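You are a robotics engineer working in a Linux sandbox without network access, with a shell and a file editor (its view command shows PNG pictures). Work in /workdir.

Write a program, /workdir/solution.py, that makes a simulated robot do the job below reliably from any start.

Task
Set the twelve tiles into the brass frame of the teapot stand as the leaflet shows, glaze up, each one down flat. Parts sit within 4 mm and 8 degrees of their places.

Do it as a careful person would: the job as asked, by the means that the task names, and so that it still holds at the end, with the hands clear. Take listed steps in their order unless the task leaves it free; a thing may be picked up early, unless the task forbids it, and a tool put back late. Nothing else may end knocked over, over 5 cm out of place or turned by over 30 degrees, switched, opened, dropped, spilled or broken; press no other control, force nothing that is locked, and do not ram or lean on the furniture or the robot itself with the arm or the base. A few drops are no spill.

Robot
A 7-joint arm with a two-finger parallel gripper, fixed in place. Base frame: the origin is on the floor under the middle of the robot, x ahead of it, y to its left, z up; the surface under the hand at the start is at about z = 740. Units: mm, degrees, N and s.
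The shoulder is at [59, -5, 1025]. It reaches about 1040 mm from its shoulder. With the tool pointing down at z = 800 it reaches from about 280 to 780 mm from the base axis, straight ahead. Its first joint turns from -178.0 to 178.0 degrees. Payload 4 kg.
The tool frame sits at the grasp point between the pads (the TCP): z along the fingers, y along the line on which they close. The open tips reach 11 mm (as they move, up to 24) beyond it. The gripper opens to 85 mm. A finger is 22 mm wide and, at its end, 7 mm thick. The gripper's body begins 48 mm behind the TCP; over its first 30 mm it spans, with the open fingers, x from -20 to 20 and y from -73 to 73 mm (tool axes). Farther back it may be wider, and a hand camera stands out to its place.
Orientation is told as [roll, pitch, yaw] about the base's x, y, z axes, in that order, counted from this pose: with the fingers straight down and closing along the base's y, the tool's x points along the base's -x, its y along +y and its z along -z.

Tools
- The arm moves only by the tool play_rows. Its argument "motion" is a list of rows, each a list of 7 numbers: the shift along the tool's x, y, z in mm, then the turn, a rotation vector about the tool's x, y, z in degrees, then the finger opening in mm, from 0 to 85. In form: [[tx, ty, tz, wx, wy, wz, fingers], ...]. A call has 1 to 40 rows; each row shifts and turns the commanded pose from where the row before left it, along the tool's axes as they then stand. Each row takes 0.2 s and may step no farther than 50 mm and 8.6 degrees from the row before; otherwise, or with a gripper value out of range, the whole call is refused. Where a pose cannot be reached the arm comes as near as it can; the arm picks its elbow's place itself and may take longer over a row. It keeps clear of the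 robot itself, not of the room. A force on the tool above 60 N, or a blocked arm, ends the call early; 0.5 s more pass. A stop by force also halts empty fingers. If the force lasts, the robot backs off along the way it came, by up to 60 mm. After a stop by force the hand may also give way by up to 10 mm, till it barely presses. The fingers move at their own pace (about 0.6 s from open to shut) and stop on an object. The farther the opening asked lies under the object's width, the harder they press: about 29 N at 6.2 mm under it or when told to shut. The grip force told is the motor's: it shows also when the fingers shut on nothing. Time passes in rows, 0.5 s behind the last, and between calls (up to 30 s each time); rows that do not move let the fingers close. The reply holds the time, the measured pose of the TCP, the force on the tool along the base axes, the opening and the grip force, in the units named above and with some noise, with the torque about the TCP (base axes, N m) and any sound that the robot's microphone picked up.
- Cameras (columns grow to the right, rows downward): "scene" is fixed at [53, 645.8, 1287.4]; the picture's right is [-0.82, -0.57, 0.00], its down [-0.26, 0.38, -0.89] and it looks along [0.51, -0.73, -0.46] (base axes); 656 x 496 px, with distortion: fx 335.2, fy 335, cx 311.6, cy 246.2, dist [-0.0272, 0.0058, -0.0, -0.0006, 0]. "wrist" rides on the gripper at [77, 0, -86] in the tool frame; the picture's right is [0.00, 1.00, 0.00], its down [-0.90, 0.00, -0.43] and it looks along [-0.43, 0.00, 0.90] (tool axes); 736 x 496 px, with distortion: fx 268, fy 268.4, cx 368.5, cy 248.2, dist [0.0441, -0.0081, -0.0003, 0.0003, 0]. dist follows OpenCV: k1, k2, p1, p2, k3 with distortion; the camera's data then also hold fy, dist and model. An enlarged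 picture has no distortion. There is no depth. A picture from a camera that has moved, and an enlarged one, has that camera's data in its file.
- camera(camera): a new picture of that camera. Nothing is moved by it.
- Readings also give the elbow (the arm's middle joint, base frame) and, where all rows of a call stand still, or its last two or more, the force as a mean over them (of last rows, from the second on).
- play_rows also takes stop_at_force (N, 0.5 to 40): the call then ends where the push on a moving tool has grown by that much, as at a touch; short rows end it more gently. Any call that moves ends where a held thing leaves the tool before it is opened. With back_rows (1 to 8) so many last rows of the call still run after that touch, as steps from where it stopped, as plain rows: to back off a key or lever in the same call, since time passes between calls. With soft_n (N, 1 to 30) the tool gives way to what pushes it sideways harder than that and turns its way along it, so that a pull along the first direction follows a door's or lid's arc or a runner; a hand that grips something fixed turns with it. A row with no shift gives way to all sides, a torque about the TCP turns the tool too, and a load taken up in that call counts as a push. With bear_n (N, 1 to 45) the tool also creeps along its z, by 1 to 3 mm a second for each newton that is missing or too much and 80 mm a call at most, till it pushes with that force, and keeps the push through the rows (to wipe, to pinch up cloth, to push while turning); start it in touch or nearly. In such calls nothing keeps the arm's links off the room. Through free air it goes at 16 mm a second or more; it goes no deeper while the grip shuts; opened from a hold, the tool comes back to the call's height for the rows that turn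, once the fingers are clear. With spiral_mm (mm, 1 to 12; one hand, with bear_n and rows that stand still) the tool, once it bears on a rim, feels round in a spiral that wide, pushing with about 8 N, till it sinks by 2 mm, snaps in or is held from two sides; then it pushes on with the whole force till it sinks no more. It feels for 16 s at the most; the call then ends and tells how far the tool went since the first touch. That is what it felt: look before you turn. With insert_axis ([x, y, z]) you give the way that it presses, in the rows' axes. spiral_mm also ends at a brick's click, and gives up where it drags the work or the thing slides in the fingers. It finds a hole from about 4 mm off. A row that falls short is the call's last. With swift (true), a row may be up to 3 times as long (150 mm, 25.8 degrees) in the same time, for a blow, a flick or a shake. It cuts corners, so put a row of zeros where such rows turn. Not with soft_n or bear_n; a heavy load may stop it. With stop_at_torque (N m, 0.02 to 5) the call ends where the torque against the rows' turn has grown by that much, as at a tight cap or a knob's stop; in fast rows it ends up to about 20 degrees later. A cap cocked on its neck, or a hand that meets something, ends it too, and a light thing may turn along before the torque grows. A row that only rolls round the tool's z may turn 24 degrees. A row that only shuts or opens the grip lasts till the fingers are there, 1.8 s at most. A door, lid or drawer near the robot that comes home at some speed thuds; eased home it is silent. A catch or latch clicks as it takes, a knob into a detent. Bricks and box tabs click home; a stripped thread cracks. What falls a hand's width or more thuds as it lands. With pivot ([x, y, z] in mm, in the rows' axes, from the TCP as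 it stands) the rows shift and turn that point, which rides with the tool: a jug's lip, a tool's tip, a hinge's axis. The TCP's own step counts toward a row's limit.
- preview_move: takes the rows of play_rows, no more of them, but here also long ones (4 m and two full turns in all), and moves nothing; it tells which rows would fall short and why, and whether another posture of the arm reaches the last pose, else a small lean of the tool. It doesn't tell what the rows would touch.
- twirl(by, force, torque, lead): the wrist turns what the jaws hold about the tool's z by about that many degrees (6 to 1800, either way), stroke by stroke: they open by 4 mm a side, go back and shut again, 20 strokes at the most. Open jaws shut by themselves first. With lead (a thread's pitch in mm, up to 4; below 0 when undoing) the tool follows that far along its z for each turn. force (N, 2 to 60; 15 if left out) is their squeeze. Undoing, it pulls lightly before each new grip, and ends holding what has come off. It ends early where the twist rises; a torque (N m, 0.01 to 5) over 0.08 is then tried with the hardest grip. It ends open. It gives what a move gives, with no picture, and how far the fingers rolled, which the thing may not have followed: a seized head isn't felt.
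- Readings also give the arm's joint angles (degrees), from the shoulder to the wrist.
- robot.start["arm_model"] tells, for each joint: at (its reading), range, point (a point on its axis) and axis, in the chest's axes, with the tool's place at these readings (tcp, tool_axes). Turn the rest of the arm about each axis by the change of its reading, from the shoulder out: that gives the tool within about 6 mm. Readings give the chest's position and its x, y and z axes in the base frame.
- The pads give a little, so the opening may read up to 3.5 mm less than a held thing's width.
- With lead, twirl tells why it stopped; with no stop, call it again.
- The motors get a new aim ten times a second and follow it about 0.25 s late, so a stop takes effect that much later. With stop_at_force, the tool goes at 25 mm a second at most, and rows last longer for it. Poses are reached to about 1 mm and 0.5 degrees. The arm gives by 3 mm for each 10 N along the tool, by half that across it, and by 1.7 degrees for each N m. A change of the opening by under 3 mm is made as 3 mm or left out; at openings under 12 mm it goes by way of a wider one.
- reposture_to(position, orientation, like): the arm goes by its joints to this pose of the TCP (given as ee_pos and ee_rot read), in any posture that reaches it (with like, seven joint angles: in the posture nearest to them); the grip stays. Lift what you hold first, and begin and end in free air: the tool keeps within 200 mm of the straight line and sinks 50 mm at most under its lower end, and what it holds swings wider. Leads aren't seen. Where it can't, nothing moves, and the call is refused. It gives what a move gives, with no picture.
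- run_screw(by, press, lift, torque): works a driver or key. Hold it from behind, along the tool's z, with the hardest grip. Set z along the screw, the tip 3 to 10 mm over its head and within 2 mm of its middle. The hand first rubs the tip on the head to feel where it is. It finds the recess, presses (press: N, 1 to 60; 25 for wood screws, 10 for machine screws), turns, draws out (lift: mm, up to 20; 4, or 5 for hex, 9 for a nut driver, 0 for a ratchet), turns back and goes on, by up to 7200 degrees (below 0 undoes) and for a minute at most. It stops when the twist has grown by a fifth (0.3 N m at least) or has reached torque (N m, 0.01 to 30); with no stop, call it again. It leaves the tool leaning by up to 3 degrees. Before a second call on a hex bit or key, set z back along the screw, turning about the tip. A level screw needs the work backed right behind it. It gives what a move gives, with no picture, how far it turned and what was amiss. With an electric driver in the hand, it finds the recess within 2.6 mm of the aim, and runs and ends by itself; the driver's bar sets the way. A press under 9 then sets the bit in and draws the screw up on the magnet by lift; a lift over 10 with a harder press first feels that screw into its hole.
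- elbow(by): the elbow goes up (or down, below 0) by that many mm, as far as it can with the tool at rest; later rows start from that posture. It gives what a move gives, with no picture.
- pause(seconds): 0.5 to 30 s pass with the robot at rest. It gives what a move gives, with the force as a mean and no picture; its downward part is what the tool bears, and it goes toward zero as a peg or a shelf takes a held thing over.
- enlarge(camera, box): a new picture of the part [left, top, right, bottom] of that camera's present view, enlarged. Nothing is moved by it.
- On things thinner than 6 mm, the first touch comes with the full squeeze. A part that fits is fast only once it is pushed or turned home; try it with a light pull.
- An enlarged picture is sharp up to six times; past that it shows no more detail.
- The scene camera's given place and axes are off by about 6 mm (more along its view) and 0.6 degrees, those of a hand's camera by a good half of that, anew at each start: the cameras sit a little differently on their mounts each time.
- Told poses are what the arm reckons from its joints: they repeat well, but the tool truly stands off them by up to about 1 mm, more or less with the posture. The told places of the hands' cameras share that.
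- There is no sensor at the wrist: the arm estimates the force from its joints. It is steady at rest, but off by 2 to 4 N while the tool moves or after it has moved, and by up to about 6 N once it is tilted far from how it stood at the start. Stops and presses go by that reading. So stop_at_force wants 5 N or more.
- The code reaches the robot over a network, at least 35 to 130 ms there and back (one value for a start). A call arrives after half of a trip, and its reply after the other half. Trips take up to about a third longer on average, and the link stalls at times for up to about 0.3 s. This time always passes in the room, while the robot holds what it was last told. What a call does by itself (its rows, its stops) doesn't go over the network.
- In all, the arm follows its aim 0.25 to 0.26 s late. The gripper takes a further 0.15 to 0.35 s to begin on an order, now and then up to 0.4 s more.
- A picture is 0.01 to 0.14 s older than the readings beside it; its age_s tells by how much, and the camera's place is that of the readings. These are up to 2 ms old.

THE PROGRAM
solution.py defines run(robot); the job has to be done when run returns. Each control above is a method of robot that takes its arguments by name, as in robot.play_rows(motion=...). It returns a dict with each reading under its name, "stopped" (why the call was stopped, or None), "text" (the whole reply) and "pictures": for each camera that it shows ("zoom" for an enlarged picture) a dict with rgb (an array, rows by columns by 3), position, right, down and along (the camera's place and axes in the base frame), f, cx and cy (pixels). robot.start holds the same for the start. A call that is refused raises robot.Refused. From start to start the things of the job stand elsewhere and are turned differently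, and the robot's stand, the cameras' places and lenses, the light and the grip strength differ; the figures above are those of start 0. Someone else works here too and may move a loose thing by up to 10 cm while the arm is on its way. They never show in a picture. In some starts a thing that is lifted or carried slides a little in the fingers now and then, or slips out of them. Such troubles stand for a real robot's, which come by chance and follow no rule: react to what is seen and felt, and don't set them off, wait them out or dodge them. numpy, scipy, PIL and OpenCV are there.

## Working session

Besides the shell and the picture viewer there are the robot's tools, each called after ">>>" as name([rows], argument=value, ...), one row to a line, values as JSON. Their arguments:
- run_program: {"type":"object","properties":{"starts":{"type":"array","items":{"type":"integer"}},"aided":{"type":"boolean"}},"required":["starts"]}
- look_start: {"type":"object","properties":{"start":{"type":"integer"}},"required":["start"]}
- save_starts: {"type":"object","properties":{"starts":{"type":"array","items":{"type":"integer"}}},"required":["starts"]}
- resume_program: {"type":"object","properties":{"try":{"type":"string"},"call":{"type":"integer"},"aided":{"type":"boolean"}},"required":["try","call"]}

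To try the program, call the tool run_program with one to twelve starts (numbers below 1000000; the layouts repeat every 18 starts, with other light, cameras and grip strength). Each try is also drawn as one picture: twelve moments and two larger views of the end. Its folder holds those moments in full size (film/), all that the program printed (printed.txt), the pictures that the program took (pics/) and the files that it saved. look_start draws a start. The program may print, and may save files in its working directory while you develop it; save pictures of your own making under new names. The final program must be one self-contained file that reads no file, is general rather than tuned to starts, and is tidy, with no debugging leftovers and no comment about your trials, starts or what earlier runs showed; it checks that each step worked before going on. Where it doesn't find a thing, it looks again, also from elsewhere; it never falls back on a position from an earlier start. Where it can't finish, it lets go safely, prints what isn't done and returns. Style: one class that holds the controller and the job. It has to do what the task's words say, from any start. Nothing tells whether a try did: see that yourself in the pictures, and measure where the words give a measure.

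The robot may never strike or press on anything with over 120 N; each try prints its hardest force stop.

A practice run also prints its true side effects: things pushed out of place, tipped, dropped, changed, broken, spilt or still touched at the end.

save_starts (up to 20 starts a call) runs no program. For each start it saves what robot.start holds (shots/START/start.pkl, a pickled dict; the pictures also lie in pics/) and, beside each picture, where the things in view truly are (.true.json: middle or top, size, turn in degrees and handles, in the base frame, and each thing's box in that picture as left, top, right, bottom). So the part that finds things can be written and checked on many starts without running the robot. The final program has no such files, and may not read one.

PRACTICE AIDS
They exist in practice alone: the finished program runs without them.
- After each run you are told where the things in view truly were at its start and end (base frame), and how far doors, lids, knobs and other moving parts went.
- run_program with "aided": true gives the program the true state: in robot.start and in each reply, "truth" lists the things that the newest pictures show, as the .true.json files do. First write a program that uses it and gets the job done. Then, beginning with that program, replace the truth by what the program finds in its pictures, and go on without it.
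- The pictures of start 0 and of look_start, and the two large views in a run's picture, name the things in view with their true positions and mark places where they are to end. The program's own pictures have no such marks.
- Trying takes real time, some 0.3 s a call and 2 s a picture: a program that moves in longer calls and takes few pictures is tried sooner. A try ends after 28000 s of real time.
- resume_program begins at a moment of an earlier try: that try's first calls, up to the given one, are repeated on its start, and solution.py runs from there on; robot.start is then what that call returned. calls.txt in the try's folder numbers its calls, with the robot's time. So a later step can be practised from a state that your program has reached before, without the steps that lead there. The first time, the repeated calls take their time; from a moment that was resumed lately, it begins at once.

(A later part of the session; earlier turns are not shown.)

```bash
cd /workdir; cat src/a_geometry.py src/b_vision.py
```

```text
"""Sets the twelve tiles into the brass frame of the teapot stand.

All things are modelled as prisms and found by fitting their edges to enlarged
pictures of the hand camera. Poses are 4 x 4 matrices; units are mm and degrees.
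"""
import functools
import itertools
from collections import Counter
from contextlib import suppress
from types import SimpleNamespace as Record

import cv2
import numpy as np
from numpy.linalg import inv, norm
from scipy import fft, ndimage, optimize
from scipy.spatial.transform import Rotation


# ---------------------------------------------------------------- geometry

UP = np.array([0.0, 0.0, 1.0])


def pose(x=0.0, y=0.0, z=0.0, yaw=0.0, pitch=0.0, roll=0.0):
    matrix = np.eye(4)
    matrix[:3, :3] = Rotation.from_euler("xyz", [roll, pitch, yaw], degrees=True).as_matrix()
    matrix[:3, 3] = x, y, z
    return matrix


def pose_of(step):
    """The pose of a shift and a rotation vector; also takes a stack of them."""
    step = np.array(step, float)
    matrix = np.tile(np.eye(4), step.shape[:-1] + (1, 1))
    matrix[..., :3, :3] = Rotation.from_rotvec(step[..., 3:], degrees=True).as_matrix()
    matrix[..., :3, 3] = step[..., :3]
    return matrix


def step_of(matrix):
    return np.r_[matrix[:3, 3], Rotation.from_matrix(matrix[:3, :3]).as_rotvec(degrees=True)]


def raised(place, by):
    return pose(z=by) @ place


def shifted(place, steps):
    """A pose after shifts and turns about its own origin, both along the base axes."""
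    origin = pose(*place[:3, 3])
    return origin @ pose_of(steps) @ inv(origin) @ place


def apply(matrix, points):
    return points @ np.swapaxes(matrix[..., :3, :3], -1, -2) + matrix[..., None, :3, 3]


def unit(vector):
    return vector / norm(vector)


def wrap(angle):
    return (angle + 180) % 360 - 180


def yaw_of(matrix):
    return np.degrees(np.arctan2(matrix[1, 0], matrix[0, 0]))


def tilt_of(matrix):
    return np.degrees(np.arccos(np.clip(matrix[2, 2], -1, 1)))


def apart(a, b):
    """The distance between two poses as seen from above."""
    return norm(a[:2, 3] - b[:2, 3])


def repeat(points, times):
    """The plane points, repeated round the origin."""
    return np.vstack([np.array(points, float) @ pose(yaw=360 * k / times)[:2, :2].T
                      for k in range(times)])


def on_top(points):
    """Plane points as points in space, at a height of zero."""
    return np.pad(np.array(points, float), [(0, 0)] * (np.ndim(points) - 1) + [(0, 1)])


def box(left, right, near, far):
    return np.array([[left, near], [right, near], [right, far], [left, far]], float)


def shrunk(outline, by):
    side = np.roll(outline, -1, 0) - outline
    inward = side[:, ::-1] * [-1, 1] / norm(side, axis=1, keepdims=True)
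    before = np.roll(inward, 1, 0)
    return outline + by * (inward + before) / (1 + (inward * before).sum(1, keepdims=True))


def prism(outline, low, high, place=np.eye(4)):
    return Record(outline=np.array(outline, float), low=low, high=high, place=place)


def outline_distance(outline, points):
    """How far points lie outside an outline, as seen from above (below 0: inside)."""
    side = np.roll(outline, -1, 0) - outline
    dx, dy = points[..., :1] - outline[:, 0], points[..., 1:2] - outline[:, 1]
    along = np.clip((dx * side[:, 0] + dy * side[:, 1]) / (side ** 2).sum(1), 0, 1)
    distance = np.hypot(dx - along * side[:, 0], dy - along * side[:, 1]).min(-1)
    crossed = ((dy < 0) != (dy < side[:, 1])) & ((dx * side[:, 1] < dy * side[:, 0]) == (side[:, 1] > 0))
    return np.where(crossed.sum(-1) % 2 == 1, -distance, distance)


def prism_distance(solid, points):
    """How far points, given in the prism's axes, lie outside it (below 0: inside)."""
    flat = outline_distance(solid.outline, points)
    height = np.maximum(solid.low - points[..., 2], points[..., 2] - solid.high)
    return np.where(np.minimum(flat, height) > 0, np.hypot(flat, height), np.maximum(flat, height))


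def hidden(points, eye, things):
    """Which of the points the things hide from the eye."""
    result = np.zeros(len(points), bool)
    points = points + 0.5 * (eye - points) / norm(eye - points, axis=1, keepdims=True)
    for thing in things:
        for solid in thing.shape.solids:
            inward = inv(thing.pose @ solid.place)
            start = apply(inward, points)
            ray = apply(inward, eye[None]) - start + 1e-9
            low, high = np.r_[solid.outline.min(0), solid.low], np.r_[solid.outline.max(0), solid.high]
            ends = np.sort([(low - start) / ray, (high - start) / ray], axis=0)
            first, last = np.maximum(ends[0].max(1), 0), np.minimum(ends[1].min(1), 1)
            test = np.flatnonzero((last > first) & ~result)
            steps = np.linspace(first[test], last[test], 12)[1:-1, :, None]
            result[test] = (prism_distance(solid, start[test] + steps * ray[test]) < 0).any(0)
    return result


# ------------------------------------------------------------------ shapes

def lines(segments, pitch, weight=1.0, inset=0.0):
    """Samples of straight edges, in rows of point, direction, outward normal and weight."""
    rows = []
    for start, end in np.array(segments, float):
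        length = norm(end - start)
        direction = (end - start) / length
        outward = np.cross(direction, [0, 0, 1]) * bool(inset)
        count = max(1, round(length / pitch))
        for share in (np.arange(count) + 1) / (count + 1):
            rows.append(np.r_[start + share * (end - start) - inset * outward, direction, outward, weight])
    return np.array(rows)


def ring(outline, z, pitch, weight=1.0, inset=0.0):
    points = np.c_[outline, np.full(len(outline), z)]
    return lines(list(zip(points, np.roll(points, -1, 0))), pitch, weight, inset)


def shape(solids, edges=(), turn=360, grain=1.0):
    """turn: the angle after which it looks the same; grain: the resolution to seek it at."""
    edges = np.vstack(edges) if len(edges) else np.zeros((0, 10))
    radius = max(norm(apply(s.place, np.c_[s.outline, np.full(len(s.outline), z)])[:, :2], axis=1).max()
                 for s in solids for z in (s.low, s.high))
    return Record(solids=solids, edges=edges, turn=turn, grain=grain, radius=radius)


def tile_shape(outline, bevel, sides, middle, plain, turn=360, decor=()):
    """A tile, with its origin on the glazed top; middle and plain (without decor) are points of that top.

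    sides: the directions that point up when it stands on a side.
    """
    base = shrunk(outline, 1.0)
    ridges = [[[*point, -1], [*point, -GLAZE + 1]] for point in outline]
    edges = [ring(outline, 0, 2, inset=bevel), ring(outline, -GLAZE, 3, 0.3), lines(ridges, 4, 0.3), *decor,
             ring(base, -TILE, 3, 0), lines(ridges, 1, 0)]
    tile = shape([prism(base, -TILE, -GLAZE), prism(outline, -GLAZE, 0)], edges, turn)
    tile.plain, tile.corners, tile.middle = map(on_top, (plain, outline, [middle]))
    tile.sides, tile.body = sides, np.r_[tile.corners, tile.corners - TILE * UP]
    return tile


def frame_shape():
    """The frame, with its origin on the cross, level with the tops of seated tiles."""
    cross = repeat([[21.62, -8.38], [30, 0], [21.62, 8.38], [8.38, 8.38]], 4)
    solids = [prism(box(-75, 63, -75, -63), -TILE, -RIM, pose(yaw=yaw)) for yaw in (0, 90, 180, 270)]
    solids += [prism(box(-75, 75, -75, 75), -FRAME, -TILE), prism(cross, -TILE, 0)]
    edges = [ring(cross, 0, 3, inset=0.4), ring(repeat([[74.7, 74.7]], 4), -RIM, 5),
             ring(repeat([[64, 64]], 4), -RIM, 5)]
    return shape(solids, edges, turn=90, grain=2.0)


def tray_shape():
    """A tray, with its origin on a level with its rim."""
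    solids = [prism(box(-115, 115, -125, 125), -TRAY, -TRAY_DEPTH)]
    for yaw in (0, 180):
        solids += [prism(side, -TRAY_DEPTH, 0, pose(yaw=yaw))
                   for side in (box(109, 115, -125, 125), box(-115, 115, 119, 125))]
    return shape(solids, [ring(box(-115, 115, -125, 125), 0, 10, inset=1.7)], turn=180, grain=3.0)


def leaflet_shape():
    """The leaflet on its easel, with its origin on the table; x is the reader's right."""
    board = pose(y=-96.5, roll=60)
    print_lines = [[[-210, 0], [210, 0]], [[-210, 305], [210, 305]], [[-210, 135], [210, 135]]]
    print_lines += [[[u, 0], [u, top]] for u, top in ((-210, 305), (210, 305), (-69, 260), (69, 260))]
    segments = apply(board, on_top(print_lines))
    easel = prism([[-96, 0], [97, 0], [60, 265]], -210, 210, pose(yaw=90, roll=90))
    return shape([easel], [lines(segments, 15)], grain=4.0)


def hand_shape(opening):
    """What of the gripper hides things from the camera, in the tool's axes."""
    half, tip = opening / 2, finger_reach(opening)
    finger = [[half - 0.5, tip + 0.5], [half + 8, tip + 0.5], [half + 19, tip - 14],
              [half + 21, tip - 38], [half - 0.5, tip - 38]]
    link = [[half - 1, tip - 36], [half + 36, tip - 36], [80, -90], [0, -90]]
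    solids = [prism(outline, -width, width, pose(yaw=yaw, roll=90))
              for outline, width in ((finger, 11.5), (link, 20)) for yaw in (90, -90)]
    return shape([*solids, prism(box(-22, 22, -45, 45), -110, -45)])


def finger_reach(opening):
    """How far the finger tips stand beyond the TCP."""
    return 24 - 57.15 + np.sqrt(57.15 ** 2 - ((opening - 12) / 2) ** 2)


TILE, GLAZE = 15.0, 10.5            # a tile's height, and how far the glaze runs down its sides
FRAME, RIM = 24.0, 6.5              # the frame's height, and how far its rim lies under the cross
TRAY, TRAY_DEPTH = 11.0, 7.0

CORNER = np.array([[0, 0], [28.6, 0], [20.92, 7.68], [7.68, 7.68], [7.68, 20.92], [0, 28.6]]) - 14.3
EDGE = np.array([[-29.3, 0], [29.3, 0], [21.62, 7.68], [8.38, 7.68], [8.38, 20.92], [0, 29.3],
                 [-8.38, 20.92], [-8.38, 7.68], [-21.62, 7.68]]) - [0, 14.65]
STAR = repeat([[30, 0], [21.21, 8.79]], 8)
PETALS = repeat([[5.4, 0], [8.5, -2.5], [13.8, 0], [8.5, 2.5],
                 [16.4, 0], [20, -2.1], [25.1, 0], [20, 2.1]], 8).reshape(-1, 4, 2)
SHAPES = {
    "corner": tile_shape(CORNER, 0.26, (0, 90, 225), [-8, -8],
                         [[-10, -10], [-3, -10], [4, -10], [-10, -3], [-10, 4]]),
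    "edge": tile_shape(EDGE, 0.17, (90, 225, 315), [0, -6],
                       [[-18, -11], [-9, -11], [9, -11], [18, -11], [0, -3], [0, 6]]),
    "star": tile_shape(STAR, -0.08, np.arange(22.5, 360, 45), [0, 0],
                       repeat([[16.6, 6.9]], 8), 45, [ring(petal, 0, 5, 0.3, -0.5) for petal in PETALS]),
    "frame": frame_shape(),
    "tray": tray_shape(),
    "leaflet": leaflet_shape(),
}

# The leaflet's steps in their order. Its reader looks along the frame's y axis. The border tiles
# go a little towards the rim, which leaves more room for the stars.
STEPS = [
    [Record(kind="corner", colour="black", seat=pose(yaw=yaw) @ pose(-47.6, -47.6)) for yaw in (0, 90, 180, 270)],
    [Record(kind="edge", colour="teal", seat=pose(yaw=yaw) @ pose(0, -47.25)) for yaw in (0, 90, 180, 270)],
    [Record(kind="star", colour=colour, seat=pose(31.3 * x, 31.3 * y))
     for colour, x, y in (("red", -1, 1), ("yellow", 1, 1), ("white", 1, -1), ("blue", -1, -1))],
]
SLOTS = [slot for step in STEPS for slot in step]
HEIGHT_ERROR = {"corner": 3.2, "edge": 2.2, "star": 1.5}        # how well one picture tells a height
HUES = {"red": -10, "yellow": -80, "blue": 110, "teal": 187}
CLAY = ("red", "yellow")            # what a tile's bare underside passes for


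def new_thing(kind, place):
    return Record(kind=kind, shape=SHAPES[kind], pose=place, score=0.0,
                  colour=None, slot=None, nudges=0, pressed=False)


def turned_like(place, model):
    """The frame's pose, turned by quarters to face as the model does."""
    return place @ pose(yaw=90 * round(wrap(yaw_of(model) - yaw_of(place)) / 90))


def toppled(tile):
    """Whether a tile stands on a side or lies glaze down."""
    return tilt_of(tile.pose) > 50


def stands(tile):
    return 50 < tilt_of(tile.pose) < 130


def upward(tile):
    """The side of a standing tile that points up."""
    return max(tile.shape.sides, key=lambda side: (tile.pose @ pose(yaw=side))[2, 0])


def body(tile):
    return apply(tile.pose, tile.shape.body)


def spacing(tile, other):
    """How far the middles of two tiles are apart as seen from above, however they lie."""
    return norm((body(tile) - body(other).mean(0)).mean(0)[:2])


def summit(outline, direction):
    """The corner of a shape that lies farthest in a direction."""
    return outline.corners[np.argmax(outline.corners @ pose(yaw=direction)[:3, 0])]


def tipped(outline, side, angle):
    """The pose of a tile that is tipped up from where it lay flat, so that this side rises."""
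    hinge = pose(*summit(outline, side + 180) - TILE * UP, side)
    place = hinge @ pose(pitch=-angle) @ inv(hinge)
    return raised(place, -TILE - apply(place, outline.body)[:, 2].min())


def seats(slot):
    """All poses in the frame in which a tile fills the slot."""
    return [slot.seat @ pose(yaw=yaw) for yaw in range(0, 360, SHAPES[slot.kind].turn)]


def fills(tile, slot, frame):
    """Whether a tile lies well within the 4 mm and 8 degrees that its slot allows."""
    off = inv(frame.pose @ slot.seat) @ tile.pose
    turn = tile.shape.turn
    return tile.colour == slot.colour and norm(off[:2, 3]) < 3.2 and abs((yaw_of(off) + turn / 2) % turn - turn / 2) < 6


def misfit(tile, target):
    """How far the worst corner of a tile lies from where it would lie at the target pose."""
    corners = tile.shape.corners
    return norm(apply(tile.pose, corners) - apply(target, corners), axis=1).max()


# ------------------------------------------------------------------ vision

def make_view(picture, mount_error, opening):
    """A picture with its camera's corrected pose and the gripper that stands in it."""
    told = np.eye(4)
    axes = np.c_[picture["right"], picture["down"], picture["along"]]
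    told[:3, :3], told[:3, 3] = Rotation.from_matrix(axes).as_matrix(), picture["position"]
    hand = Record(shape=hand_shape(opening), pose=told @ inv(CAMERA))
    return Record(image=np.sqrt(np.asarray(picture["rgb"], np.float32)), f=picture["f"],
                  centre=complex(picture["cx"], picture["cy"]), camera=told @ mount_error, hand=hand)


def project(view, points):
    """The pixels of base frame points, as complex numbers column + row * j."""
    seen = apply(inv(view.camera), points)
    return view.centre + view.f * (seen[..., 0] + 1j * seen[..., 1]) / np.maximum(seen[..., 2], 1)


def in_picture(view, pixels, margin=3):
    rows, columns = view.image.shape[:2]
    return ((pixels.real > margin) & (pixels.real < columns - 1 - margin)
            & (pixels.imag > margin) & (pixels.imag < rows - 1 - margin))


def visible(view, points, things):
    return in_picture(view, project(view, points)) & ~hidden(points, view.camera[:3, 3], [view.hand, *things])


def pixels_per_mm(view, point):
    return view.f / max(apply(inv(view.camera), point[None])[0, 2], 30)


def sample(image, pixels):
    """The image's values at a two-dimensional array of pixels."""
    return cv2.remap(image, pixels.real.astype(np.float32), pixels.imag.astype(np.float32),
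                     cv2.INTER_LINEAR, borderMode=cv2.BORDER_REPLICATE)


def edge_field(image, blur):
    """For each pixel the doubled angle of the edge there, as a vector up to 1 long."""
    image = cv2.GaussianBlur(image, (0, 0), blur)
    dx, dy = cv2.Scharr(image, -1, 1, 0, scale=1 / 32), cv2.Scharr(image, -1, 0, 1, scale=1 / 32)
    xx, yy, xy = (dx * dx).sum(2), (dy * dy).sum(2), (dx * dy).sum(2)
    floor = 12 * np.median(xx + yy) + 0.004 / blur ** 2
    return np.dstack([xx - yy, 2 * xy]) / (xx + yy + floor)[..., None].astype(np.float32)


def candidates(view, kind, centre, half, level, least):
    """Poses at which the outline of a kind matches the view, rectified on a level plane."""
    outline = SHAPES[kind]
    grain = outline.grain
    x, y = (c + np.arange(-int(h / grain), int(h / grain) + 1) * grain for c, h in zip(centre, half))
    pixels = project(view, np.dstack([*np.meshgrid(x, y), np.full((len(y), len(x)), level)]))
    blur = max(0.7, 0.3 * grain * pixels_per_mm(view, np.r_[centre, level]))
    field = sample(cv2.GaussianBlur(edge_field(view.image, blur), (0, 0), blur), pixels)
    across, along = np.gradient(pixels)
    across, along = across / abs(across), along / abs(along)
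    field = (field[..., 0] + 1j * field[..., 1]) * np.conj(along) ** 2 * in_picture(view, pixels)
    field = np.conj(field) if (across / along).imag.mean() < 0 else field
    size = [fft.next_fast_len(n + int(outline.radius / grain)) for n in field.shape]
    spectrum = fft.fft2(field.astype(np.complex64), size)
    edges = outline.edges[(outline.edges[:, 9] == 1) | (outline.edges[:, 2] == 0)]
    yaws = np.linspace(0, outline.turn, int(outline.turn * outline.radius / grain / 100) + 1, endpoint=False)
    scores = []
    for yaw in yaws:
        spin = np.exp(1j * np.radians(yaw))
        at = np.round((edges[:, 0] + 1j * edges[:, 1]) * spin / grain)
        template = np.zeros(size, np.complex64)
        np.add.at(template, (at.imag.astype(int), at.real.astype(int)),
                  -((edges[:, 3] + 1j * edges[:, 4]) * spin) ** 2 / len(edges))
        scores.append(fft.ifft2(spectrum * np.conj(fft.fft2(template))).real[:len(y), :len(x)])
    best, which = np.max(scores, 0), np.argmax(scores, 0)
    peaks = np.argwhere((best == ndimage.maximum_filter(best, 7)) & (best > least))
    peaks = sorted(map(tuple, peaks), key=lambda peak: -best[peak])
    return [(best[i, j], pose(x[j], y[i], level, yaws[which[i, j]])) for i, j in peaks]
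```

```bash
cd /workdir; cat src/c_fit.py src/d_find.py src/e_arm.py
```

```text
def seen_edges(thing, view, others):
    """The edges that count and are not hidden. Of a toppled tile, all count alike."""
    edges = thing.shape.edges.copy()
    if toppled(thing):
        edges[:, 9] = 1
    edges = edges[edges[:, 9] > 0]
    return edges[visible(view, apply(thing.pose, edges[:, :3]), [thing, *others])]


def edge_match(view, field, scale, places, edges):
    """For each of the poses, how well the edges agree with a field of the scaled picture."""
    at = project(view, apply(places, edges[:, :3]))
    way = project(view, apply(places, edges[:, :3] + edges[:, 3:6])) - at + 1e-9
    found = sample(field, (at + 0.5 + 0.5j) * scale - 0.5 - 0.5j)
    match = -((found[..., 0] - 1j * found[..., 1]) * (way / abs(way)) ** 2).real
    return (match * in_picture(view, at)) @ edges[:, 9] / edges[:, 9].sum()


def matcher(view, point):
    """A function that gives edge_match for poses near a point, with the edges blurred by so many mm."""
    density = pixels_per_mm(view, point)
    scale = min(1.0, 3 / density)
    field = edge_field(cv2.resize(view.image, None, fx=scale, fy=scale, interpolation=cv2.INTER_AREA), 0.7)

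    @functools.cache
    def blurred(blur):
        width = max(0.5, blur * density * scale)
        return cv2.GaussianBlur(field, (0, 0), width) * np.float32(max(1, width / 1.5))

    return lambda places, edges, blur: edge_match(view, blurred(blur), scale, places, edges) if len(edges) else 0


def search(thing, views, spread, others, count=600):
    """Moves a thing to where its edges match the views best, within about twice the spread."""
    matchers = [matcher(view, thing.pose[:3, 3]) for view in views]
    seen = [seen_edges(thing, view, others) for view in views]
    chance = np.random.default_rng(0)
    mean, covariance = np.zeros(6), np.diag(spread ** 2)
    for blur in np.geomspace(max(0.4, 0.35 * spread[0]), 0.3 * thing.shape.grain, 7):
        steps = chance.multivariate_normal(mean, covariance, count)
        places = shifted(thing.pose, steps)
        merit = sum(match(places, edges[::len(edges) // 150 + 1], blur) for match, edges in zip(matchers, seen))
        best = steps[np.argsort(0.004 * ((steps / spread) ** 2).sum(1) - merit)[:count // 20]]
        mean, covariance = best.mean(0), 1.3 * np.cov(best.T) + np.diag((0.02 * spread) ** 2)
    thing.pose = shifted(thing.pose, mean)


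def measure_edges(thing, view, edges, window):
    """How far each edge lies off in the view, how that changes with the pose, and how clear it is.

    Lengths come in units of the view's accuracy.
    """
    density = pixels_per_mm(view, thing.pose[:3, 3])
    accuracy = max(0.6, 0.15 * density)
    at = project(view, apply(thing.pose, edges[:, :3]))
    way = project(view, apply(thing.pose, edges[:, :3] + 0.1 * edges[:, 3:6])) - at
    normal = 1j * way / abs(way)
    offsets = np.arange(-10, 10.1, 0.25)
    profile = np.mean([sample(view.image, at[:, None] + normal[:, None] * accuracy * (offsets + 1j * tap))
                       for tap in range(-3, 4)], 0)
    slope = norm(ndimage.gaussian_filter1d(profile, 3, axis=1, order=1), axis=2) * 4
    slope = ndimage.gaussian_filter1d(slope, 2, axis=1)
    peaks = (slope[:, 1:-1] >= slope[:, :-2]) & (slope[:, 1:-1] > slope[:, 2:])
    rating = peaks * slope[:, 1:-1] * np.exp(-0.5 * (offsets[1:-1] / window) ** 2)
    index = rating.argmax(1) + 1
    before, top, after = (slope[np.arange(len(at)), index + k] for k in (-1, 0, 1))
    off = offsets[index] + 0.125 * (after - before) / np.maximum(2 * top - before - after, 1e-6)
    floor = 1.5 * np.percentile(slope, 20) + 0.03
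    clarity = peaks.any(1) * top ** 2 / (top ** 2 + floor ** 2)
    moved = [*apply(shifted(thing.pose, 0.01 * np.eye(6)), edges[:, :3]),
             apply(thing.pose, edges[:, :3] + 0.01 * edges[:, 6:9])]
    change = ((project(view, np.array(moved)) - at) / normal).real.T / (0.01 * accuracy)
    return np.clip(off, -10, 10), change, clarity


def fit(thing, views, doubt, others=()):
    """Fits a thing's pose to the views and returns its score, the share of its edges that is there.

    doubt: how far the pose may be off sideways, in height, in tilt and in yaw.
    """
    prior, spread = thing.pose, np.array(doubt, float)[[0, 0, 1, 2, 2, 3]]
    origin = pose(*prior[:3, 3])
    search(thing, views, spread, others)
    seen = [seen_edges(thing, view, others) for view in views]
    thing.score = 0.0
    least = min(0.15 * (thing.shape.edges[:, 9] == 1).sum(), 15)
    if any((edges[:, 9] == 1).sum() < least for edges in seen):
        return thing.score
    weight = np.vstack(seen)[:, 9] ** 2
    stiffness = np.diag(1 / np.r_[spread, 0.1] ** 2)        # the seventh unknown widens the outline
    for window in (4, 2.5, 2):
        measured = [measure_edges(thing, view, edges, window) for view, edges in zip(views, seen)]
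        off, change, clarity = map(np.concatenate, zip(*measured))
        drift = np.r_[step_of(inv(origin) @ thing.pose @ inv(prior) @ origin), 0]
        step = np.zeros(7)
        for softness in (window, 2, 1, 1):
            pull = change.T * weight * clarity / (1 + ((off - change @ step) / softness) ** 2)
            step = np.linalg.solve(pull @ change + stiffness, pull @ off - stiffness @ drift)
        thing.pose = shifted(thing.pose, step[:6])
    thing.score = np.average(clarity * np.exp(-0.5 * ((off - change @ step) / 1.5) ** 2), weights=weight)
    return thing.score


def solve_mount(cameras, sightings, height):
    """The camera's mount error, from poses of the level frame as seen through told cameras.

    Also returns the frame's pose and the largest distance by which a sighting disagrees.
    """
    def misfits(unknown):
        frame = inv(pose(*unknown[6:8], height, unknown[8]))
        return np.array([step_of(frame @ camera @ pose_of(unknown[:6]) @ inv(camera) @ seen)
                         for camera, seen in zip(cameras, sightings)])

    def residuals(unknown):
        return np.r_[(misfits(unknown) / [0.2, 0.2, 0.2, 0.1, 0.1, 0.1]).ravel(), unknown[:6] / [4, 4, 4, 0.5, 0.5, 0.5]]

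    best = optimize.least_squares(residuals, np.r_[np.zeros(6), sightings[0][:2, 3], yaw_of(sightings[0])]).x
    return pose_of(best[:6]), pose(*best[6:8], height, best[8]), norm(misfits(best)[:, :3], axis=1).max()


def find_frame(view, centre, half, level, others):
    """The frame that fits best within a rectangle, with its top about on that level; or None."""
    frames = [new_thing("frame", raised(place, 5))
              for _, place in candidates(view, "frame", centre, half, level - 5, 0.35)[:4]]
    best = max(frames, key=lambda frame: fit(frame, [view], (3, 4, 0.6, 2), others), default=None)
    return best if best and best.score > 0.72 else None


def find_leaflet(view, frame):
    """The leaflet, sought all round the frame, which it roughly faces; or None."""
    chance = np.random.default_rng(0)
    bearing, distance, turn = chance.uniform([-180, 190, -45], [180, 480, 45], (60000, 3)).T
    steps = np.zeros((len(bearing), 6))
    steps[:, 0], steps[:, 1] = distance * np.cos(np.radians(bearing)), distance * np.sin(np.radians(bearing))
    steps[:, 5] = bearing + turn - 90
    places = pose(*frame.pose[:3, 3] - [0, 0, FRAME]) @ pose_of(steps)
    field, edges = edge_field(view.image, 3.0), SHAPES["leaflet"].edges[::3]
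    match = np.concatenate([edge_match(view, field, 1, part, edges) for part in np.split(places, 12)])
    tried = []
    for place in places[np.argsort(-match)[:200]]:
        if len(tried) < 10 and all(apart(place, other.pose) > 25 for other in tried):
            tried.append(new_thing("leaflet", place))

    def evidence(leaflet):
        fit(leaflet, [view], (14, 3, 0.4, 4))
        return (fit(leaflet, [view], (4, 3, 0.4, 1)) - 0.6) * len(seen_edges(leaflet, view, []))

    best = max(tried, key=evidence)
    best = max((new_thing("leaflet", best.pose @ pose(x=shift)) for shift in (0, -138, 138)), key=evidence)
    return best if best.score > 0.72 and len(seen_edges(best, view, [])) > 50 else None


def glaze_colour(tile, view, others):
    """The name of the colour on a tile's top, or on its side if it stands; None if that is hidden."""
    points = apply(tile.pose, tile.shape.plain - 4 * stands(tile) * UP)
    points = points[visible(view, points, others)]
    if len(points) < 2:
        return None
    red, green, blue = np.median(sample(view.image, project(view, points)[None])[0], 0) + 1
    tint = complex(np.log(red / green), np.log(blue / green))
    if abs(tint) < (0.15 if tile.kind == "corner" else 0.09):
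        return "white" if tile.kind == "star" else "black"
    return min(HUES, key=lambda name: abs(wrap(HUES[name] - np.angle(tint, deg=True))))


def share_seen(thing, view, others):
    return (seen_edges(thing, view, others)[:, 9] == 1).sum() / (thing.shape.edges[:, 9] == 1).sum()


def refit(tile, view, slack, others=(), trust=1.0):
    """Fits a tile within the slack of its pose; returns whether it kept its height and tilt.

    It does if it scores above the trust with them, or if a free fit finds them much the same.
    """
    expected = tile.pose
    if fit(tile, [view], (slack, 0.05, 0.05, 2.5), others) > trust:
        return True
    free, far = new_thing(tile.kind, expected), new_thing(tile.kind, expected)
    if fit(free, [view], (slack, 2.5, 3, 2.5), others) < 0.85:
        fit(far, [view], (4, 5, 9, 6), others)
        if fit(far, [view], (1, 2, 2, 1.5), others) > free.score + 0.04:
            free = far
    lift = abs(apply(free.pose - expected, tile.shape.corners)[:, 2]).max()
    if free.score < tile.score or lift < HEIGHT_ERROR[tile.kind] and free.score < tile.score + 0.15:
        return True
    tile.pose, tile.score = free.pose, free.score
    return False


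def find_fallen(views, kind, spots):
    """The tiles near the spots that fit two views, however they lie but glaze down.

    spots: a grid of points on the surfaces there, a few mm apart. The first view is from above.
    """
    outline, centre = SHAPES[kind], spots.mean((0, 1))
    matchers = [matcher(view, centre) for view in views]
    rests = [pose(z=TILE + 3)] + [pose(z=TILE) @ tipped(outline, side, 90) for side in outline.sides[:3]]
    shifts = np.zeros((spots.size // 3, 4, 4))
    shifts[:, :3, 3] = spots.reshape(-1, 3) - centre
    guesses = []
    for rest, yaw in itertools.product(rests, range(0, 360, 10)):
        place = pose(*centre, yaw) @ pose(*-apply(rest, outline.body).mean(0)[:2]) @ rest
        scores = np.zeros(spots.shape[:2])
        for view, match, blur in zip(views, matchers, (1.0, 1.5)):
            edges = seen_edges(new_thing(kind, place), view, [])
            scores.flat += match(place + shifts, edges[::len(edges) // 50 + 1], blur)
        scores = (scores * (scores == ndimage.maximum_filter(scores, 5))).ravel()
        guesses += [(scores[i], new_thing(kind, place + shifts[i])) for i in np.argsort(-scores)[:6]]
    groups = []
    for _, guess in sorted(guesses, key=lambda guess: -guess[0]):
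        group = next((group for group in groups if spacing(group[0], guess) < 18), None)
        if group is None:
            groups.append([guess])
        elif len(group) < 8 and all(misfit(other, guess.pose) > 7 for other in group):
            group.append(guess)
    for tile in sum(groups[:9], []):
        if fit(tile, views[:1], (2.5, 1, 8, 6)) > 0.45:
            fit(tile, views, (1.5, 5, 10, 3))
            fit(tile, views, (0.8, 1.5, 4, 2))
    best = (max(group, key=lambda tile: tile.score) for group in groups[:9])
    return sorted((tile for tile in best if tile.score > 0.5), key=lambda tile: -tile.score)


def joints(place, others):
    """For a star at each of the poses, how wide its joint with each of the others is."""
    widths = []
    for other in others:
        outline = other.shape.solids[-1].outline
        relative = inv(other.pose) @ place
        mine = outline_distance(outline, apply(relative, SHAPES["star"].corners))
        theirs = outline_distance(STAR, apply(inv(relative), on_top(outline)))
        widths.append(np.minimum(mine.min(-1), theirs.min(-1)))
    return np.array(widths)


# ------------------------------------------------------------ arm and hand

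SHOULDER = np.array([60.0, 0, 0])   # as seen from the chest
UPPER_ARM, FOREARM, HAND = 420.8, 314.3, 309.5
REACH = 712.0                       # from the shoulder to the wrist, with the elbow still bent
DOWN = pose(roll=180)
CAMERA = pose(77, 0, -86, pitch=-25.55) @ pose(yaw=90)
OPEN, SHUT = 85.0, 0.0
RELEASE = 7.0                       # how much the fingers open to let a tile go
TIPPING = 40.0                      # how far they are open to push a standing tile over
PUSH = 14.0                         # how far a tile is pushed that leaves no room for the fingers
HOVER = TILE + 8                    # how high over its seat a tile is carried
HAND_SPHERES = np.array([[0, -45, -48, 28], [0, 45, -48, 28], [0, 0, -90, 45], [0, 0, -140, 55],
                         [77, -35, -98, 32], [77, 0, -98, 32], [77, 35, -98, 32],
                         [0, 0, -195, 60], [0, 0, -250, 60], [0, 0, -HAND, 65]])
UNDERSIDE = pose(z=-TILE, roll=180)


def new_grip(at, width, holds, depths, cost=0, landing=np.eye(4)):
    """A way to hold a tile.

    at: where on the tile, and which way the pads lie; width: how wide the tile is there;
    holds: a "limb" (from that point on, clear of the other limbs), a single "tip" each, or two "tips" each;
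    depths: how far down the pads may reach; landing: how it puts the tile down, as seen from lying flat.
    """
    return Record(at=at, width=width, holds=holds, depths=depths, cost=cost, landing=landing)


GRIPS = {
    "corner": [new_grip(pose(yaw=45), 40.4, "tip", (5.5, 8.5, 11.5)),
               new_grip(pose(-4.6, -10.46, yaw=0), 7.68, "limb", (5.5, 8.5, 11.5), 30),
               new_grip(pose(-10.46, -4.6, yaw=90), 7.68, "limb", (5.5, 8.5, 11.5), 30)],
    "edge": [new_grip(pose(0, -5.0, yaw=90), 16.76, "limb", (5.5, 10.5)),
             new_grip(pose(10.0, -10.81, yaw=0), 7.68, "limb", (5.5, 10.5), 25),
             new_grip(pose(-10.0, -10.81, yaw=180), 7.68, "limb", (5.5, 10.5), 25)],
    "star": [new_grip(pose(yaw=22.5 + yaw), 55.0, "tips", (6.0,)) for yaw in (0, 45, 90, 135)],
}


def tool_pose(x, y, z, head, lean=0.0):
    """head: the bearing of the camera's side; lean: how far the fingers tip towards that side."""
    return pose(x, y, z, head, -lean) @ DOWN


def grips_for(tile):
    """The grips on a tile as it lies. One that stands is held by its faces, one on its glaze is stood up."""
    if stands(tile):
        side = upward(tile)
        at = pose(*summit(tile.shape, side) - TILE / 2 * UP, side + 90, roll=90)
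        return [new_grip(at, TILE, "tip", (5.5, 8.5, 11.5), landing=tipped(tile.shape, side, 90))]
    if toppled(tile):
        return [new_grip(grip.at @ UNDERSIDE, grip.width, grip.holds, (12.5,), landing=tipped(tile.shape, side, 105))
                for grip in GRIPS[tile.kind] if (side := round(yaw_of(grip.at))) in tile.shape.sides]
    return GRIPS[tile.kind]


def turned_over(tile):
    """A tile that lies glaze down with the outline of this one."""
    axis = GRIPS[tile.kind][0].at
    return new_thing(tile.kind, tile.pose @ axis @ UNDERSIDE @ inv(axis))


def tipping(tile, flat, tool):
    """Tool poses in which a pad pushes a standing tile over, to lie at the flat pose."""
    side = upward(tile)
    spot = summit(tile.shape, side) - 4.5 * pose(yaw=side)[:3, 0]
    glaze = (flat @ tipped(tile.shape, side, 90))[:3, 2]
    pad = apply(tool, np.array([[0, np.sign(glaze @ tool[:3, 1]) * TIPPING / 2, finger_reach(TIPPING)]]))
    return [pose(*(apply(flat @ tipped(tile.shape, side, angle), spot[None]) - pad)[0]) @ tool
            for angle in range(90, 19, -7)]


def grip_pose(grip, flipped, lean, depth):
    """The tool's pose on a tile, with the pads' ends that deep under its top where they hold it."""
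    tips = tool_pose(0, 0, -depth, 0, lean)
    if grip.holds == "tip":             # leaning pads reach deepest near their lower corner
        tips = tips @ pose(x=np.clip(lean / 4, -7, 7))
    elif grip.holds == "limb":
        slant = np.radians(abs(lean))
        rear = -11 * np.cos(slant) - depth * np.tan(slant)
        front = min(11 * np.cos(slant), depth / max(np.tan(slant), 1e-6) - 11 * np.cos(slant))
        low, high = (rear, front) if lean >= 0 else (-front, -rear)
        tips = pose(-high if flipped else -low, 0, 11 * np.sin(slant)) @ tips
    return grip.at @ pose(yaw=180 * flipped) @ tips @ pose(z=-finger_reach(grip.width))


def finger_points(opening):
    """Points on the ends of both fingers, in the tool's axes."""
    grid = itertools.product(np.linspace(-11, 11, 7), ((0, 0), (3.5, 0), (7, 0), (0, 8), (8, 8), (18, 15)), (-1, 1))
    return np.array([[x, side * (opening / 2 + out), finger_reach(opening) - up] for x, (out, up), side in grid])


def solids_near(points, distance, things):
    """The solids of the things near some points, each with the points in its own axes."""
    for thing in things:
        if norm(points[:, :2] - thing.pose[:2, 3], axis=1).min() < thing.shape.radius + distance:
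            for solid in thing.shape.solids:
                yield solid, apply(inv(thing.pose @ solid.place), points)


def gap(points, radii, things):
    """The least room between some spheres and the things."""
    return min(((prism_distance(solid, local) - radii).min()
                for solid, local in solids_near(points, np.max(radii) + 30, things)), default=np.inf)


def rise_to_clear(points, margin, things):
    """How far the points have to rise to keep a margin from level things."""
    return max((np.max(solid.high + margin - local[outline_distance(solid.outline, local) < margin, 2], initial=0)
                for solid, local in solids_near(points, margin, things)), default=0)
```

```bash
cd /workdir; sed -n 1,380p src/f_job.py
```

```text
class TileSetter:
    """The controller and the job. A step that goes wrong raises RuntimeError."""

    def __init__(self, robot):
        self.robot, self.reading = robot, robot.start
        self.shoulder = robot.start["chest position"] + SHOULDER
        self.aimed, self.opening = self.tool, OPEN          # what the arm and the fingers were last told
        self.mount_error = np.eye(4)
        self.table = 740.0
        self.frame = self.leaflet = None
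        self.trays, self.tiles = [], []
        self.held = self.hold = self.taken_from = None      # a tile, its pose in the tool and before
        self.failed_grips = []
        self.handled = None                                 # the tile that the hand went for last
        self.calibrated = False

    # ---- the room

    def things(self, without=None):
        known = [self.frame, self.leaflet, *self.trays, *self.tiles]
        return [thing for thing in known if thing is not None and thing is not without and thing is not self.held]

    def floor_at(self, point):
        """The height of the frame's floor, a tray's or the table, whichever lies at a point."""
        for thing, half, depth in [(self.frame, (66, 66), TILE), *((t, (112, 122), TRAY_DEPTH) for t in self.trays)]:
            if (abs((point[:2] - thing.pose[:2, 3]) @ thing.pose[:2, :2]) < half).all():
                return thing.pose[2, 3] - depth
        return self.table

    def resting_pose(self, place):
        """The pose of a tile that lies flat there."""
        return pose(*place[:2, 3], self.floor_at(place[:3, 3]) + TILE, yaw_of(place))

    def put_frame(self, place):
        """Notes where the frame stands; the tiles that are set go with it."""
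        for tile in self.tiles:
            if tile.slot:
                tile.pose = place @ inv(self.frame.pose) @ tile.pose
        self.frame.pose = place

    # ---- reach and room to move

    @property
    def tool(self):
        roll, pitch, yaw = self.reading["ee_rot"]
        return pose(*self.reading["ee_pos"], yaw, pitch, roll) @ pose(pitch=180)

    def bearing(self, point):
        return np.degrees(np.arctan2(point[1] - self.shoulder[1], point[0] - self.shoulder[0]))

    def posture(self, tool):
        """A tool pose as the wrist's x and y, the TCP's z, roll, pitch and the twist off the arm."""
        wrist = tool[:3, 3] - HAND * tool[:3, 2]
        roll, pitch, head = Rotation.from_matrix((tool @ DOWN)[:3, :3]).as_euler("xyz", degrees=True)
        return np.array([*wrist[:2], tool[2, 3], roll, pitch, wrap(head - self.bearing(wrist))])

    def tool_at(self, posture):
        x, y, z, roll, pitch, twist = posture
        tool = pose(x, y, z, twist + self.bearing((x, y)), pitch, roll) @ DOWN
        tool[:2, 3] += HAND * tool[:2, 2]
        return tool

    def reaches(self, tool, spare=0.0):
        stretch = norm(tool[:3, 3] - HAND * tool[:3, 2] - self.shoulder)
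        lean = tilt_of(tool @ DOWN)
        return 260 < stretch < REACH + spare and abs(self.posture(tool)[5]) <= 190 + spare - 1.5 * lean

    def elbow_and_wrist(self, tool, swing=0.0):
        """Both as seen from the shoulder, with the elbow as low as it gets by that swing from the top."""
        wrist = tool[:3, 3] - HAND * tool[:3, 2] - self.shoulder
        ahead = (UPPER_ARM ** 2 - FOREARM ** 2 + wrist @ wrist) / (2 * norm(wrist))
        above = np.sqrt(max(UPPER_ARM ** 2 - ahead ** 2, 0)) * np.cos(np.radians(swing))
        return ahead * unit(wrist) + above * unit(np.cross(np.cross(wrist, UP), wrist)), wrist

    def wrist_is_bent(self, tool):
        """Whether the hand keeps off the line of the forearm, where the wrist would flip over."""
        elbow, wrist = self.elbow_and_wrist(tool)
        side = unit(np.cross(wrist, UP))
        return tool[:3, 2] @ np.cross(unit(wrist - elbow), side) + 0.4 * abs(tool[:3, 2] @ side) > 0.06

    def arm_gap(self, tool, swing=15):
        """The room round the hand's body and the arm, whose elbow swings out further as the wrist twists."""
        elbow, wrist = self.elbow_and_wrist(tool, swing + 0.25 * abs(self.posture(tool)[5]))
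        links = self.shoulder + np.r_[np.linspace(0.4 * elbow, elbow, 9), np.linspace(elbow, wrist, 9)]
        points = np.r_[apply(tool, HAND_SPHERES[:, :3]), links]
        radii = np.r_[HAND_SPHERES[:, 3], np.full(len(links), 58)]
        return min(gap(points, radii, [self.leaflet] if self.leaflet else []),
                   (points[:, 2] - radii).min() - self.table - FRAME)

    def finger_gap(self, tool, opening, without=None):
        points = apply(tool, finger_points(opening))
        return min(gap(points, 0, self.things(without)), points[:, 2].min() - self.table)

    def can_stand(self, tool, rise=0.0, room=0.0):
        """Whether the arm has reach and room at a pose and that far above it."""
        return (self.reaches(tool) and self.reaches(raised(tool, rise), 8)
                and self.wrist_is_bent(tool) and self.arm_gap(tool) > room)

    # ---- moving

    def path(self, start, target, step):
        """Tool poses, a row apart, that never twist the wrist past its stop."""
        here, there = self.posture(start), self.posture(target)
        last_joint = self.reading["joint angles"][6]
        here[5] = last_joint + wrap(here[5] - last_joint)
        if abs(here[5] + wrap(there[5] - here[5])) < 190:
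            there[5] = here[5] + wrap(there[5] - here[5])
        rough = [self.tool_at(posture) for posture in np.linspace(here, there, 9)]
        steps = np.array([step_of(inv(a) @ b) for a, b in zip(rough, rough[1:])])
        count = 8 * max(norm(steps[:, :3], axis=1).max() / step, norm(steps[:, 3:], axis=1).max() / 8)
        return [self.tool_at(posture) for posture in np.linspace(here, there, int(count) + 2)[1:]]

    def play(self, rows, **options):
        """Plays rows; returns whether all of them ran."""
        for first in range(0, len(rows), 40):
            motion = [[*map(float, row), float(self.opening)] for row in rows[first:first + 40]]
            self.reading = self.robot.play_rows(motion=motion, **options)
            if self.held:
                self.held.pose = self.tool @ self.hold
            if self.held and self.reading["grip_width"] < 3:
                self.held = None
                raise RuntimeError("the tile slipped out of the fingers")
            if self.reading["stopped"]:
                return False
        return True

    def follow(self, poses, **options):
        """Moves through poses; returns whether the tool got to the last.

        Rows count from the commanded pose, which the readings show only within the arm's play.
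        """
        rows = [step_of(inv(a) @ b) for a, b in zip([self.aimed, *poses], poses)]
        try:
            return self.play(rows + [np.zeros(6)], **options)
        finally:
            drift = step_of(inv(poses[-1]) @ self.tool)
            trusted = not self.reading["stopped"] and norm(drift) < 3
            self.aimed = poses[-1] @ pose_of(0.4 * drift) if trusted else self.tool

    def move(self, target, step=20.0):
        if not self.follow(self.path(self.aimed, target, step)):
            raise RuntimeError(f"a move was stopped: {self.reading['stopped']}")

    def feel(self, target, force=7):
        """Moves gently; returns whether the tool got there without touching anything."""
        return self.follow(self.path(self.aimed, target, 3.0), stop_at_force=force)

    def settle(self, target):
        """While the tool stands off a pose nearby, comes at it afresh from a little higher."""
        for _ in range(4):
            if apart(self.tool, target) < 0.35 and norm(step_of(inv(target) @ self.tool)[3:]) < 0.5:
                return
            self.follow([raised(self.aimed, 1), raised(target, 2), target], stop_at_force=7)

    def set_fingers(self, opening):
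        self.opening = min(opening, OPEN)
        self.play(np.zeros((3, 6)))

    def travel(self, target):
        """Goes to a pose in free air; where room is short for the elbow, raises that on the way."""
        if self.arm_gap(target, 55) < 20 and self.reaches(raised(target, 50), 15):
            self.cross(raised(target, 50))
            self.reading = self.robot.elbow(by=200)
        self.cross(target)

    def cross(self, target):
        """Goes to a pose, by way of a higher one where something stands in the way."""
        start, step = self.aimed, 28.0 if self.held else 45.0
        load = apply(self.hold, self.held.shape.body) if self.held else np.zeros((0, 3))
        points = np.r_[finger_points(self.reading["grip_width"])[::5], load]
        for rise in (0, 15, 40, 100, 200):
            stops = [start, raised(start, rise), raised(target, rise), target] if rise else [start, target]
            legs = [self.path(a, b, step) for a, b in zip(stops, stops[1:])]
            crossing = legs[len(legs) // 2][:-1]
            if all(self.reaches(tool, 15) and self.arm_gap(tool) > -8
                   and gap(apply(tool, points), 0, self.things()) > 3 for tool in crossing):
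                break
        else:
            raise RuntimeError("there is no free way")
        if not self.follow(sum(legs, [])):
            raise RuntimeError(f"a move was stopped: {self.reading['stopped']}")
        if norm(self.tool[:3, 3] - target[:3, 3]) > 12:
            raise RuntimeError("the arm fell short of its aim")

    def viewpoint(self, x, y, height):
        return tool_pose(x, y, self.table + height, 0, 25.5)

    def go_to_lookout(self):
        """Rises above all that may stand on the table and takes a posture with the elbow up."""
        lookout = self.viewpoint(400, 90, 380)
        if self.leaflet:
            with suppress(RuntimeError):
                self.travel(self.tool_at([420, 70, lookout[2, 3], *self.posture(self.aimed)[3:]]))
        self.move(raised(self.aimed, max(lookout[2, 3] - self.aimed[2, 3], 0)), 40)
        angles = Rotation.from_matrix((lookout @ pose(pitch=180))[:3, :3]).as_euler("xyz", degrees=True)
        self.reading = self.robot.reposture_to(position=lookout[:3, 3].tolist(), orientation=angles.tolist(),
                                               like=[15, -10, 0, 110, 0, 50, -15])
        self.aimed = self.tool
        self.set_fingers(OPEN)

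    def go_and_face(self, point, distance, twist=0.0, lean=25.0):
        """Aims the camera at a point, with the twist and lean nearest to those asked that are free."""
        for more_twist, more_lean in itertools.product((0, -0.3 * twist, -0.6 * twist, 45, -45),
                                                       (0, 12, -12, 24, -24, 40)):
            tool = tool_pose(0, 0, 0, self.bearing(point) + twist + more_twist, lean + more_lean)
            tool[:3, 3] = point - apply(tool @ CAMERA, np.array([[0, 0, distance]]))[0]
            if self.can_stand(tool):
                return self.travel(tool)
        raise RuntimeError("there is no place to look from")

    # ---- looking

    def look(self, centre=None, half=None):
        """An enlarged picture of a level rectangle, or of all that the hand camera sees."""
        size = np.array([736, 496])
        low, high = np.zeros(2), size
        if centre is not None:
            lens = Record(camera=self.tool @ CAMERA @ self.mount_error, f=268.0, centre=368 + 248j)
            pixels = project(lens, centre + np.array(list(itertools.product((-1, 1), repeat=3))) * [*half, 8])
            pixels = np.c_[pixels.real, pixels.imag]
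            low = np.clip(pixels.min(0), 0, size - 40)
            high = np.clip(pixels.max(0), low + 40, size)
        reply = self.robot.enlarge(camera="wrist", box=[int(v) for v in (*low, *high)])
        return make_view(reply["pictures"]["zoom"], self.mount_error, self.reading["grip_width"])

    def look_at(self, thing, margin=6.0):
        half = 75 if thing is self.frame else thing.shape.radius
        return self.look(thing.pose[:3, 3], (half + margin, half + margin))

    def see_frame(self, doubt=(1.5, 1.0, 0.15, 0.7)):
        """Measures the frame anew from where the camera is; returns the view of it."""
        seen = new_thing("frame", self.frame.pose)
        view = self.look_at(self.frame)
        if fit(seen, [view], doubt, self.tiles) < 0.66:
            raise RuntimeError("the frame is not where it was")
        self.put_frame(pose(*seen.pose[:3, 3], yaw_of(seen.pose)))
        return view

    def find_furniture(self):
        """Finds the frame, the leaflet and the trays, from one viewpoint after the other."""
        frame, leaflet, trays = None, None, []
        area = (620, 90), (380, 620)
        self.go_to_lookout()
        for viewpoint in (None, (520, 90, 320), (480, -200, 350), (480, 350, 350)):
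            if viewpoint:
                self.travel(self.viewpoint(*viewpoint))
            view = self.look()
            frame = frame or find_frame(view, *area, self.table + FRAME, [])
            for _, place in candidates(view, "tray", *area, self.table + TRAY, 0.5)[:4]:
                tray = new_thing("tray", place)
                if fit(tray, [view], (3, 2, 0.3, 1.5)) > 0.8:
                    tray.pose = pose(*tray.pose[:2, 3], self.table + TRAY, yaw_of(tray.pose))
                    fit(tray, [view], (2, 0.05, 0.02, 0.5))
                    trays.append(tray)
            trays.sort(key=lambda tray: -tray.score)
            trays = trays[:1] + [tray for tray in trays if apart(tray.pose, trays[0].pose) > 200][:1]
            leaflet = leaflet or frame and find_leaflet(view, frame)
            if leaflet and len(trays) == 2 and trays[1].score > 0.87:
                break
        if not leaflet:
            raise RuntimeError(f"the {'leaflet' if frame else 'frame'} was not found")
        place = turned_like(frame.pose, (self.frame or leaflet).pose)
        self.frame, self.leaflet, self.trays = self.frame or frame, leaflet, trays
        self.put_frame(pose(*place[:2, 3], self.table + FRAME, yaw_of(place)))

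    def touch(self, point):
        """Presses the shut fingers lightly on a point; returns the height at which they met something."""
        above = tool_pose(*point + (finger_reach(SHUT) + 40) * UP, self.bearing(point))
        self.travel(above)
        self.set_fingers(SHUT)
        self.move(raised(above, -25))
        if self.feel(raised(above, -55)):
            raise RuntimeError("nothing was felt under the fingers")
        height = self.tool[2, 3] - finger_reach(SHUT)
        self.move(raised(self.aimed, 10))
        self.opening = OPEN
        self.move(above)
        return height

    def calibrate(self):
        """Feels how high the frame is, and learns from views of it how the camera truly sits."""
        cameras, sightings = [], []

        def sight(twist, lean, aside):
            centre = self.frame.pose[:3, 3]
            self.go_and_face(centre + [0, aside, 0], 215, twist, lean)
            view = self.look_at(self.frame, 20)
            seen = find_frame(view, centre[:2], (125, 125), centre[2], [])
            if not seen or apart(seen.pose, self.frame.pose) > 25:
                raise RuntimeError("the frame is not where it was")
            fit(seen, [view], (3, 4, 0.7, 1.5))
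            cameras.append(view.camera)
            sightings.append(turned_like(seen.pose, self.frame.pose))

        sight(0, 20, -60)
        sight(0, 20, 60)
        height = self.touch(sightings[-1][:3, 3])
        for twist in (110, -110, 0):
            sight(twist, 0, 0)
        mount_error, place, disagreement = solve_mount(cameras, sightings, height)
        if disagreement > 2.0 or norm(mount_error[:3, 3]) > 15:
            raise RuntimeError("the views of the frame disagree")
        self.mount_error, self.table, self.calibrated = mount_error, height - FRAME, True
        self.put_frame(place)

    def missing(self, kind):
        """The colours of the tiles of a kind that are not yet found."""
        wanted = Counter(slot.colour for slot in SLOTS if slot.kind == kind)
        return list((wanted - Counter(tile.colour for tile in self.tiles)).elements())

    def is_new(self, tile):
        return tile.colour in self.missing(tile.kind) and all(
            spacing(tile, other) > 14 for other in self.tiles if other.kind == tile.kind)

    def spot_tiles(self, centre, half):
        """Adds the tiles that a picture of a level rectangle shows."""
        view = self.look(np.r_[centre, self.table + 18], half)
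        for kind, least in (("star", 0.35), ("edge", 0.5), ("corner", 0.42)):
            colours, found = self.missing(kind), []
            for _, place in candidates(view, kind, centre, half, self.table + 18, least)[:40] if colours else []:
                tile = new_thing(kind, place)
                if len(found) < 10 and glaze_colour(tile, view, [self.leaflet]) in colours:
                    fit(tile, [view], (2, 3, 0.5, 4), [self.leaflet])
                    tile.colour = glaze_colour(tile, view, [self.leaflet])
                    found.append(tile)
            for tile in sorted(found, key=lambda tile: -tile.score):
                if tile.score > 0.83 and self.is_new(tile) and share_seen(tile, view, [self.leaflet]) > 0.85:
                    tile.pose = self.resting_pose(tile.pose)
                    fit(tile, [view], (1.5, 0.05, 0.05, 1), [self.leaflet])
                    self.tiles.append(tile)

    def tell_fallen(self, tile, views):
        """How a tile that fits two views lies, and which colour it has; None if it is no tile."""
        level = new_thing(tile.kind, self.resting_pose(tile.pose))
        if misfit(tile, level.pose) < 5 and fit(level, views, (1.5, 0.05, 0.05, 2)) > tile.score - 0.04:
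            tile = level
        wanted = self.missing(tile.kind)
        colours = [glaze_colour(tile, view, []) for view in (views if stands(tile) else views[:1])]
        tile.colour = next((colour for colour in colours if colour in wanted), None)
        if not tile.colour and not toppled(tile) and tile.kind != "star" and colours[0] in CLAY:
            tile = turned_over(tile)
            fit(tile, views, (1.5, 2, 6, 3))
            tile.colour = wanted[0]
        room = min(gap(body(tile), 0, self.things()), body(tile)[:, 2].min() - self.table)
        return tile if tile.score > 0.7 and abs(room) < 3 and self.is_new(tile) else None

    def spot_fallen(self, point, kinds):
        """Adds the tiles round a point that two close views show, however they lie."""
        centre, views = np.r_[point, self.table + 12], []
        for twist, lean in ((0, 25), (-60 if self.bearing(point) < 0 else 60, 0)):
            self.go_and_face(centre, 250, twist, lean)
            views.append(self.look(centre, (90, 90)))
        grid = point + np.dstack(np.mgrid[-75:76:3, -75:76:3])
        spots = np.dstack([grid, np.apply_along_axis(self.floor_at, 2, grid)])
        for kind in filter(self.missing, kinds):
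            for guess in find_fallen(views, kind, spots):
                if self.missing(kind) and (tile := self.tell_fallen(guess, views)):
                    self.tiles.append(tile)

    def find_tiles(self):
        """Seeks the tiles that are not yet set: where one may have fallen, strip by strip, then from close by."""
        odd = [tile for tile in self.tiles if not tile.slot and (tile is self.handled or tilt_of(tile.pose) > 8)]
        self.tiles = [tile for tile in self.tiles if tile.slot]
        for tile in odd:
            with suppress(RuntimeError):
                self.spot_fallen(tile.pose[:2, 3], [tile.kind])
        for x, y in ((520, 90), (520, -260), (520, 440), (620, 265), (620, -85), (500, 540), (500, -450)):
            if len(self.tiles) < len(SLOTS):
                self.travel(self.viewpoint(x, y, 320))
            for ahead in (140, 320, -40):
                if len(self.tiles) < len(SLOTS):
                    self.spot_tiles((x + ahead, y), (135, 215))
        middle = (self.handled or self.frame).pose[:2, 3]
        cells = np.array(list(itertools.product((520, 650, 780), range(-400, 650, 130))))
        for cell in sorted(cells, key=lambda cell: norm(cell - middle))[:9 if self.handled else None]:
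            if len(self.tiles) < len(SLOTS):
                with suppress(RuntimeError):
                    self.spot_fallen(cell, GRIPS)
```

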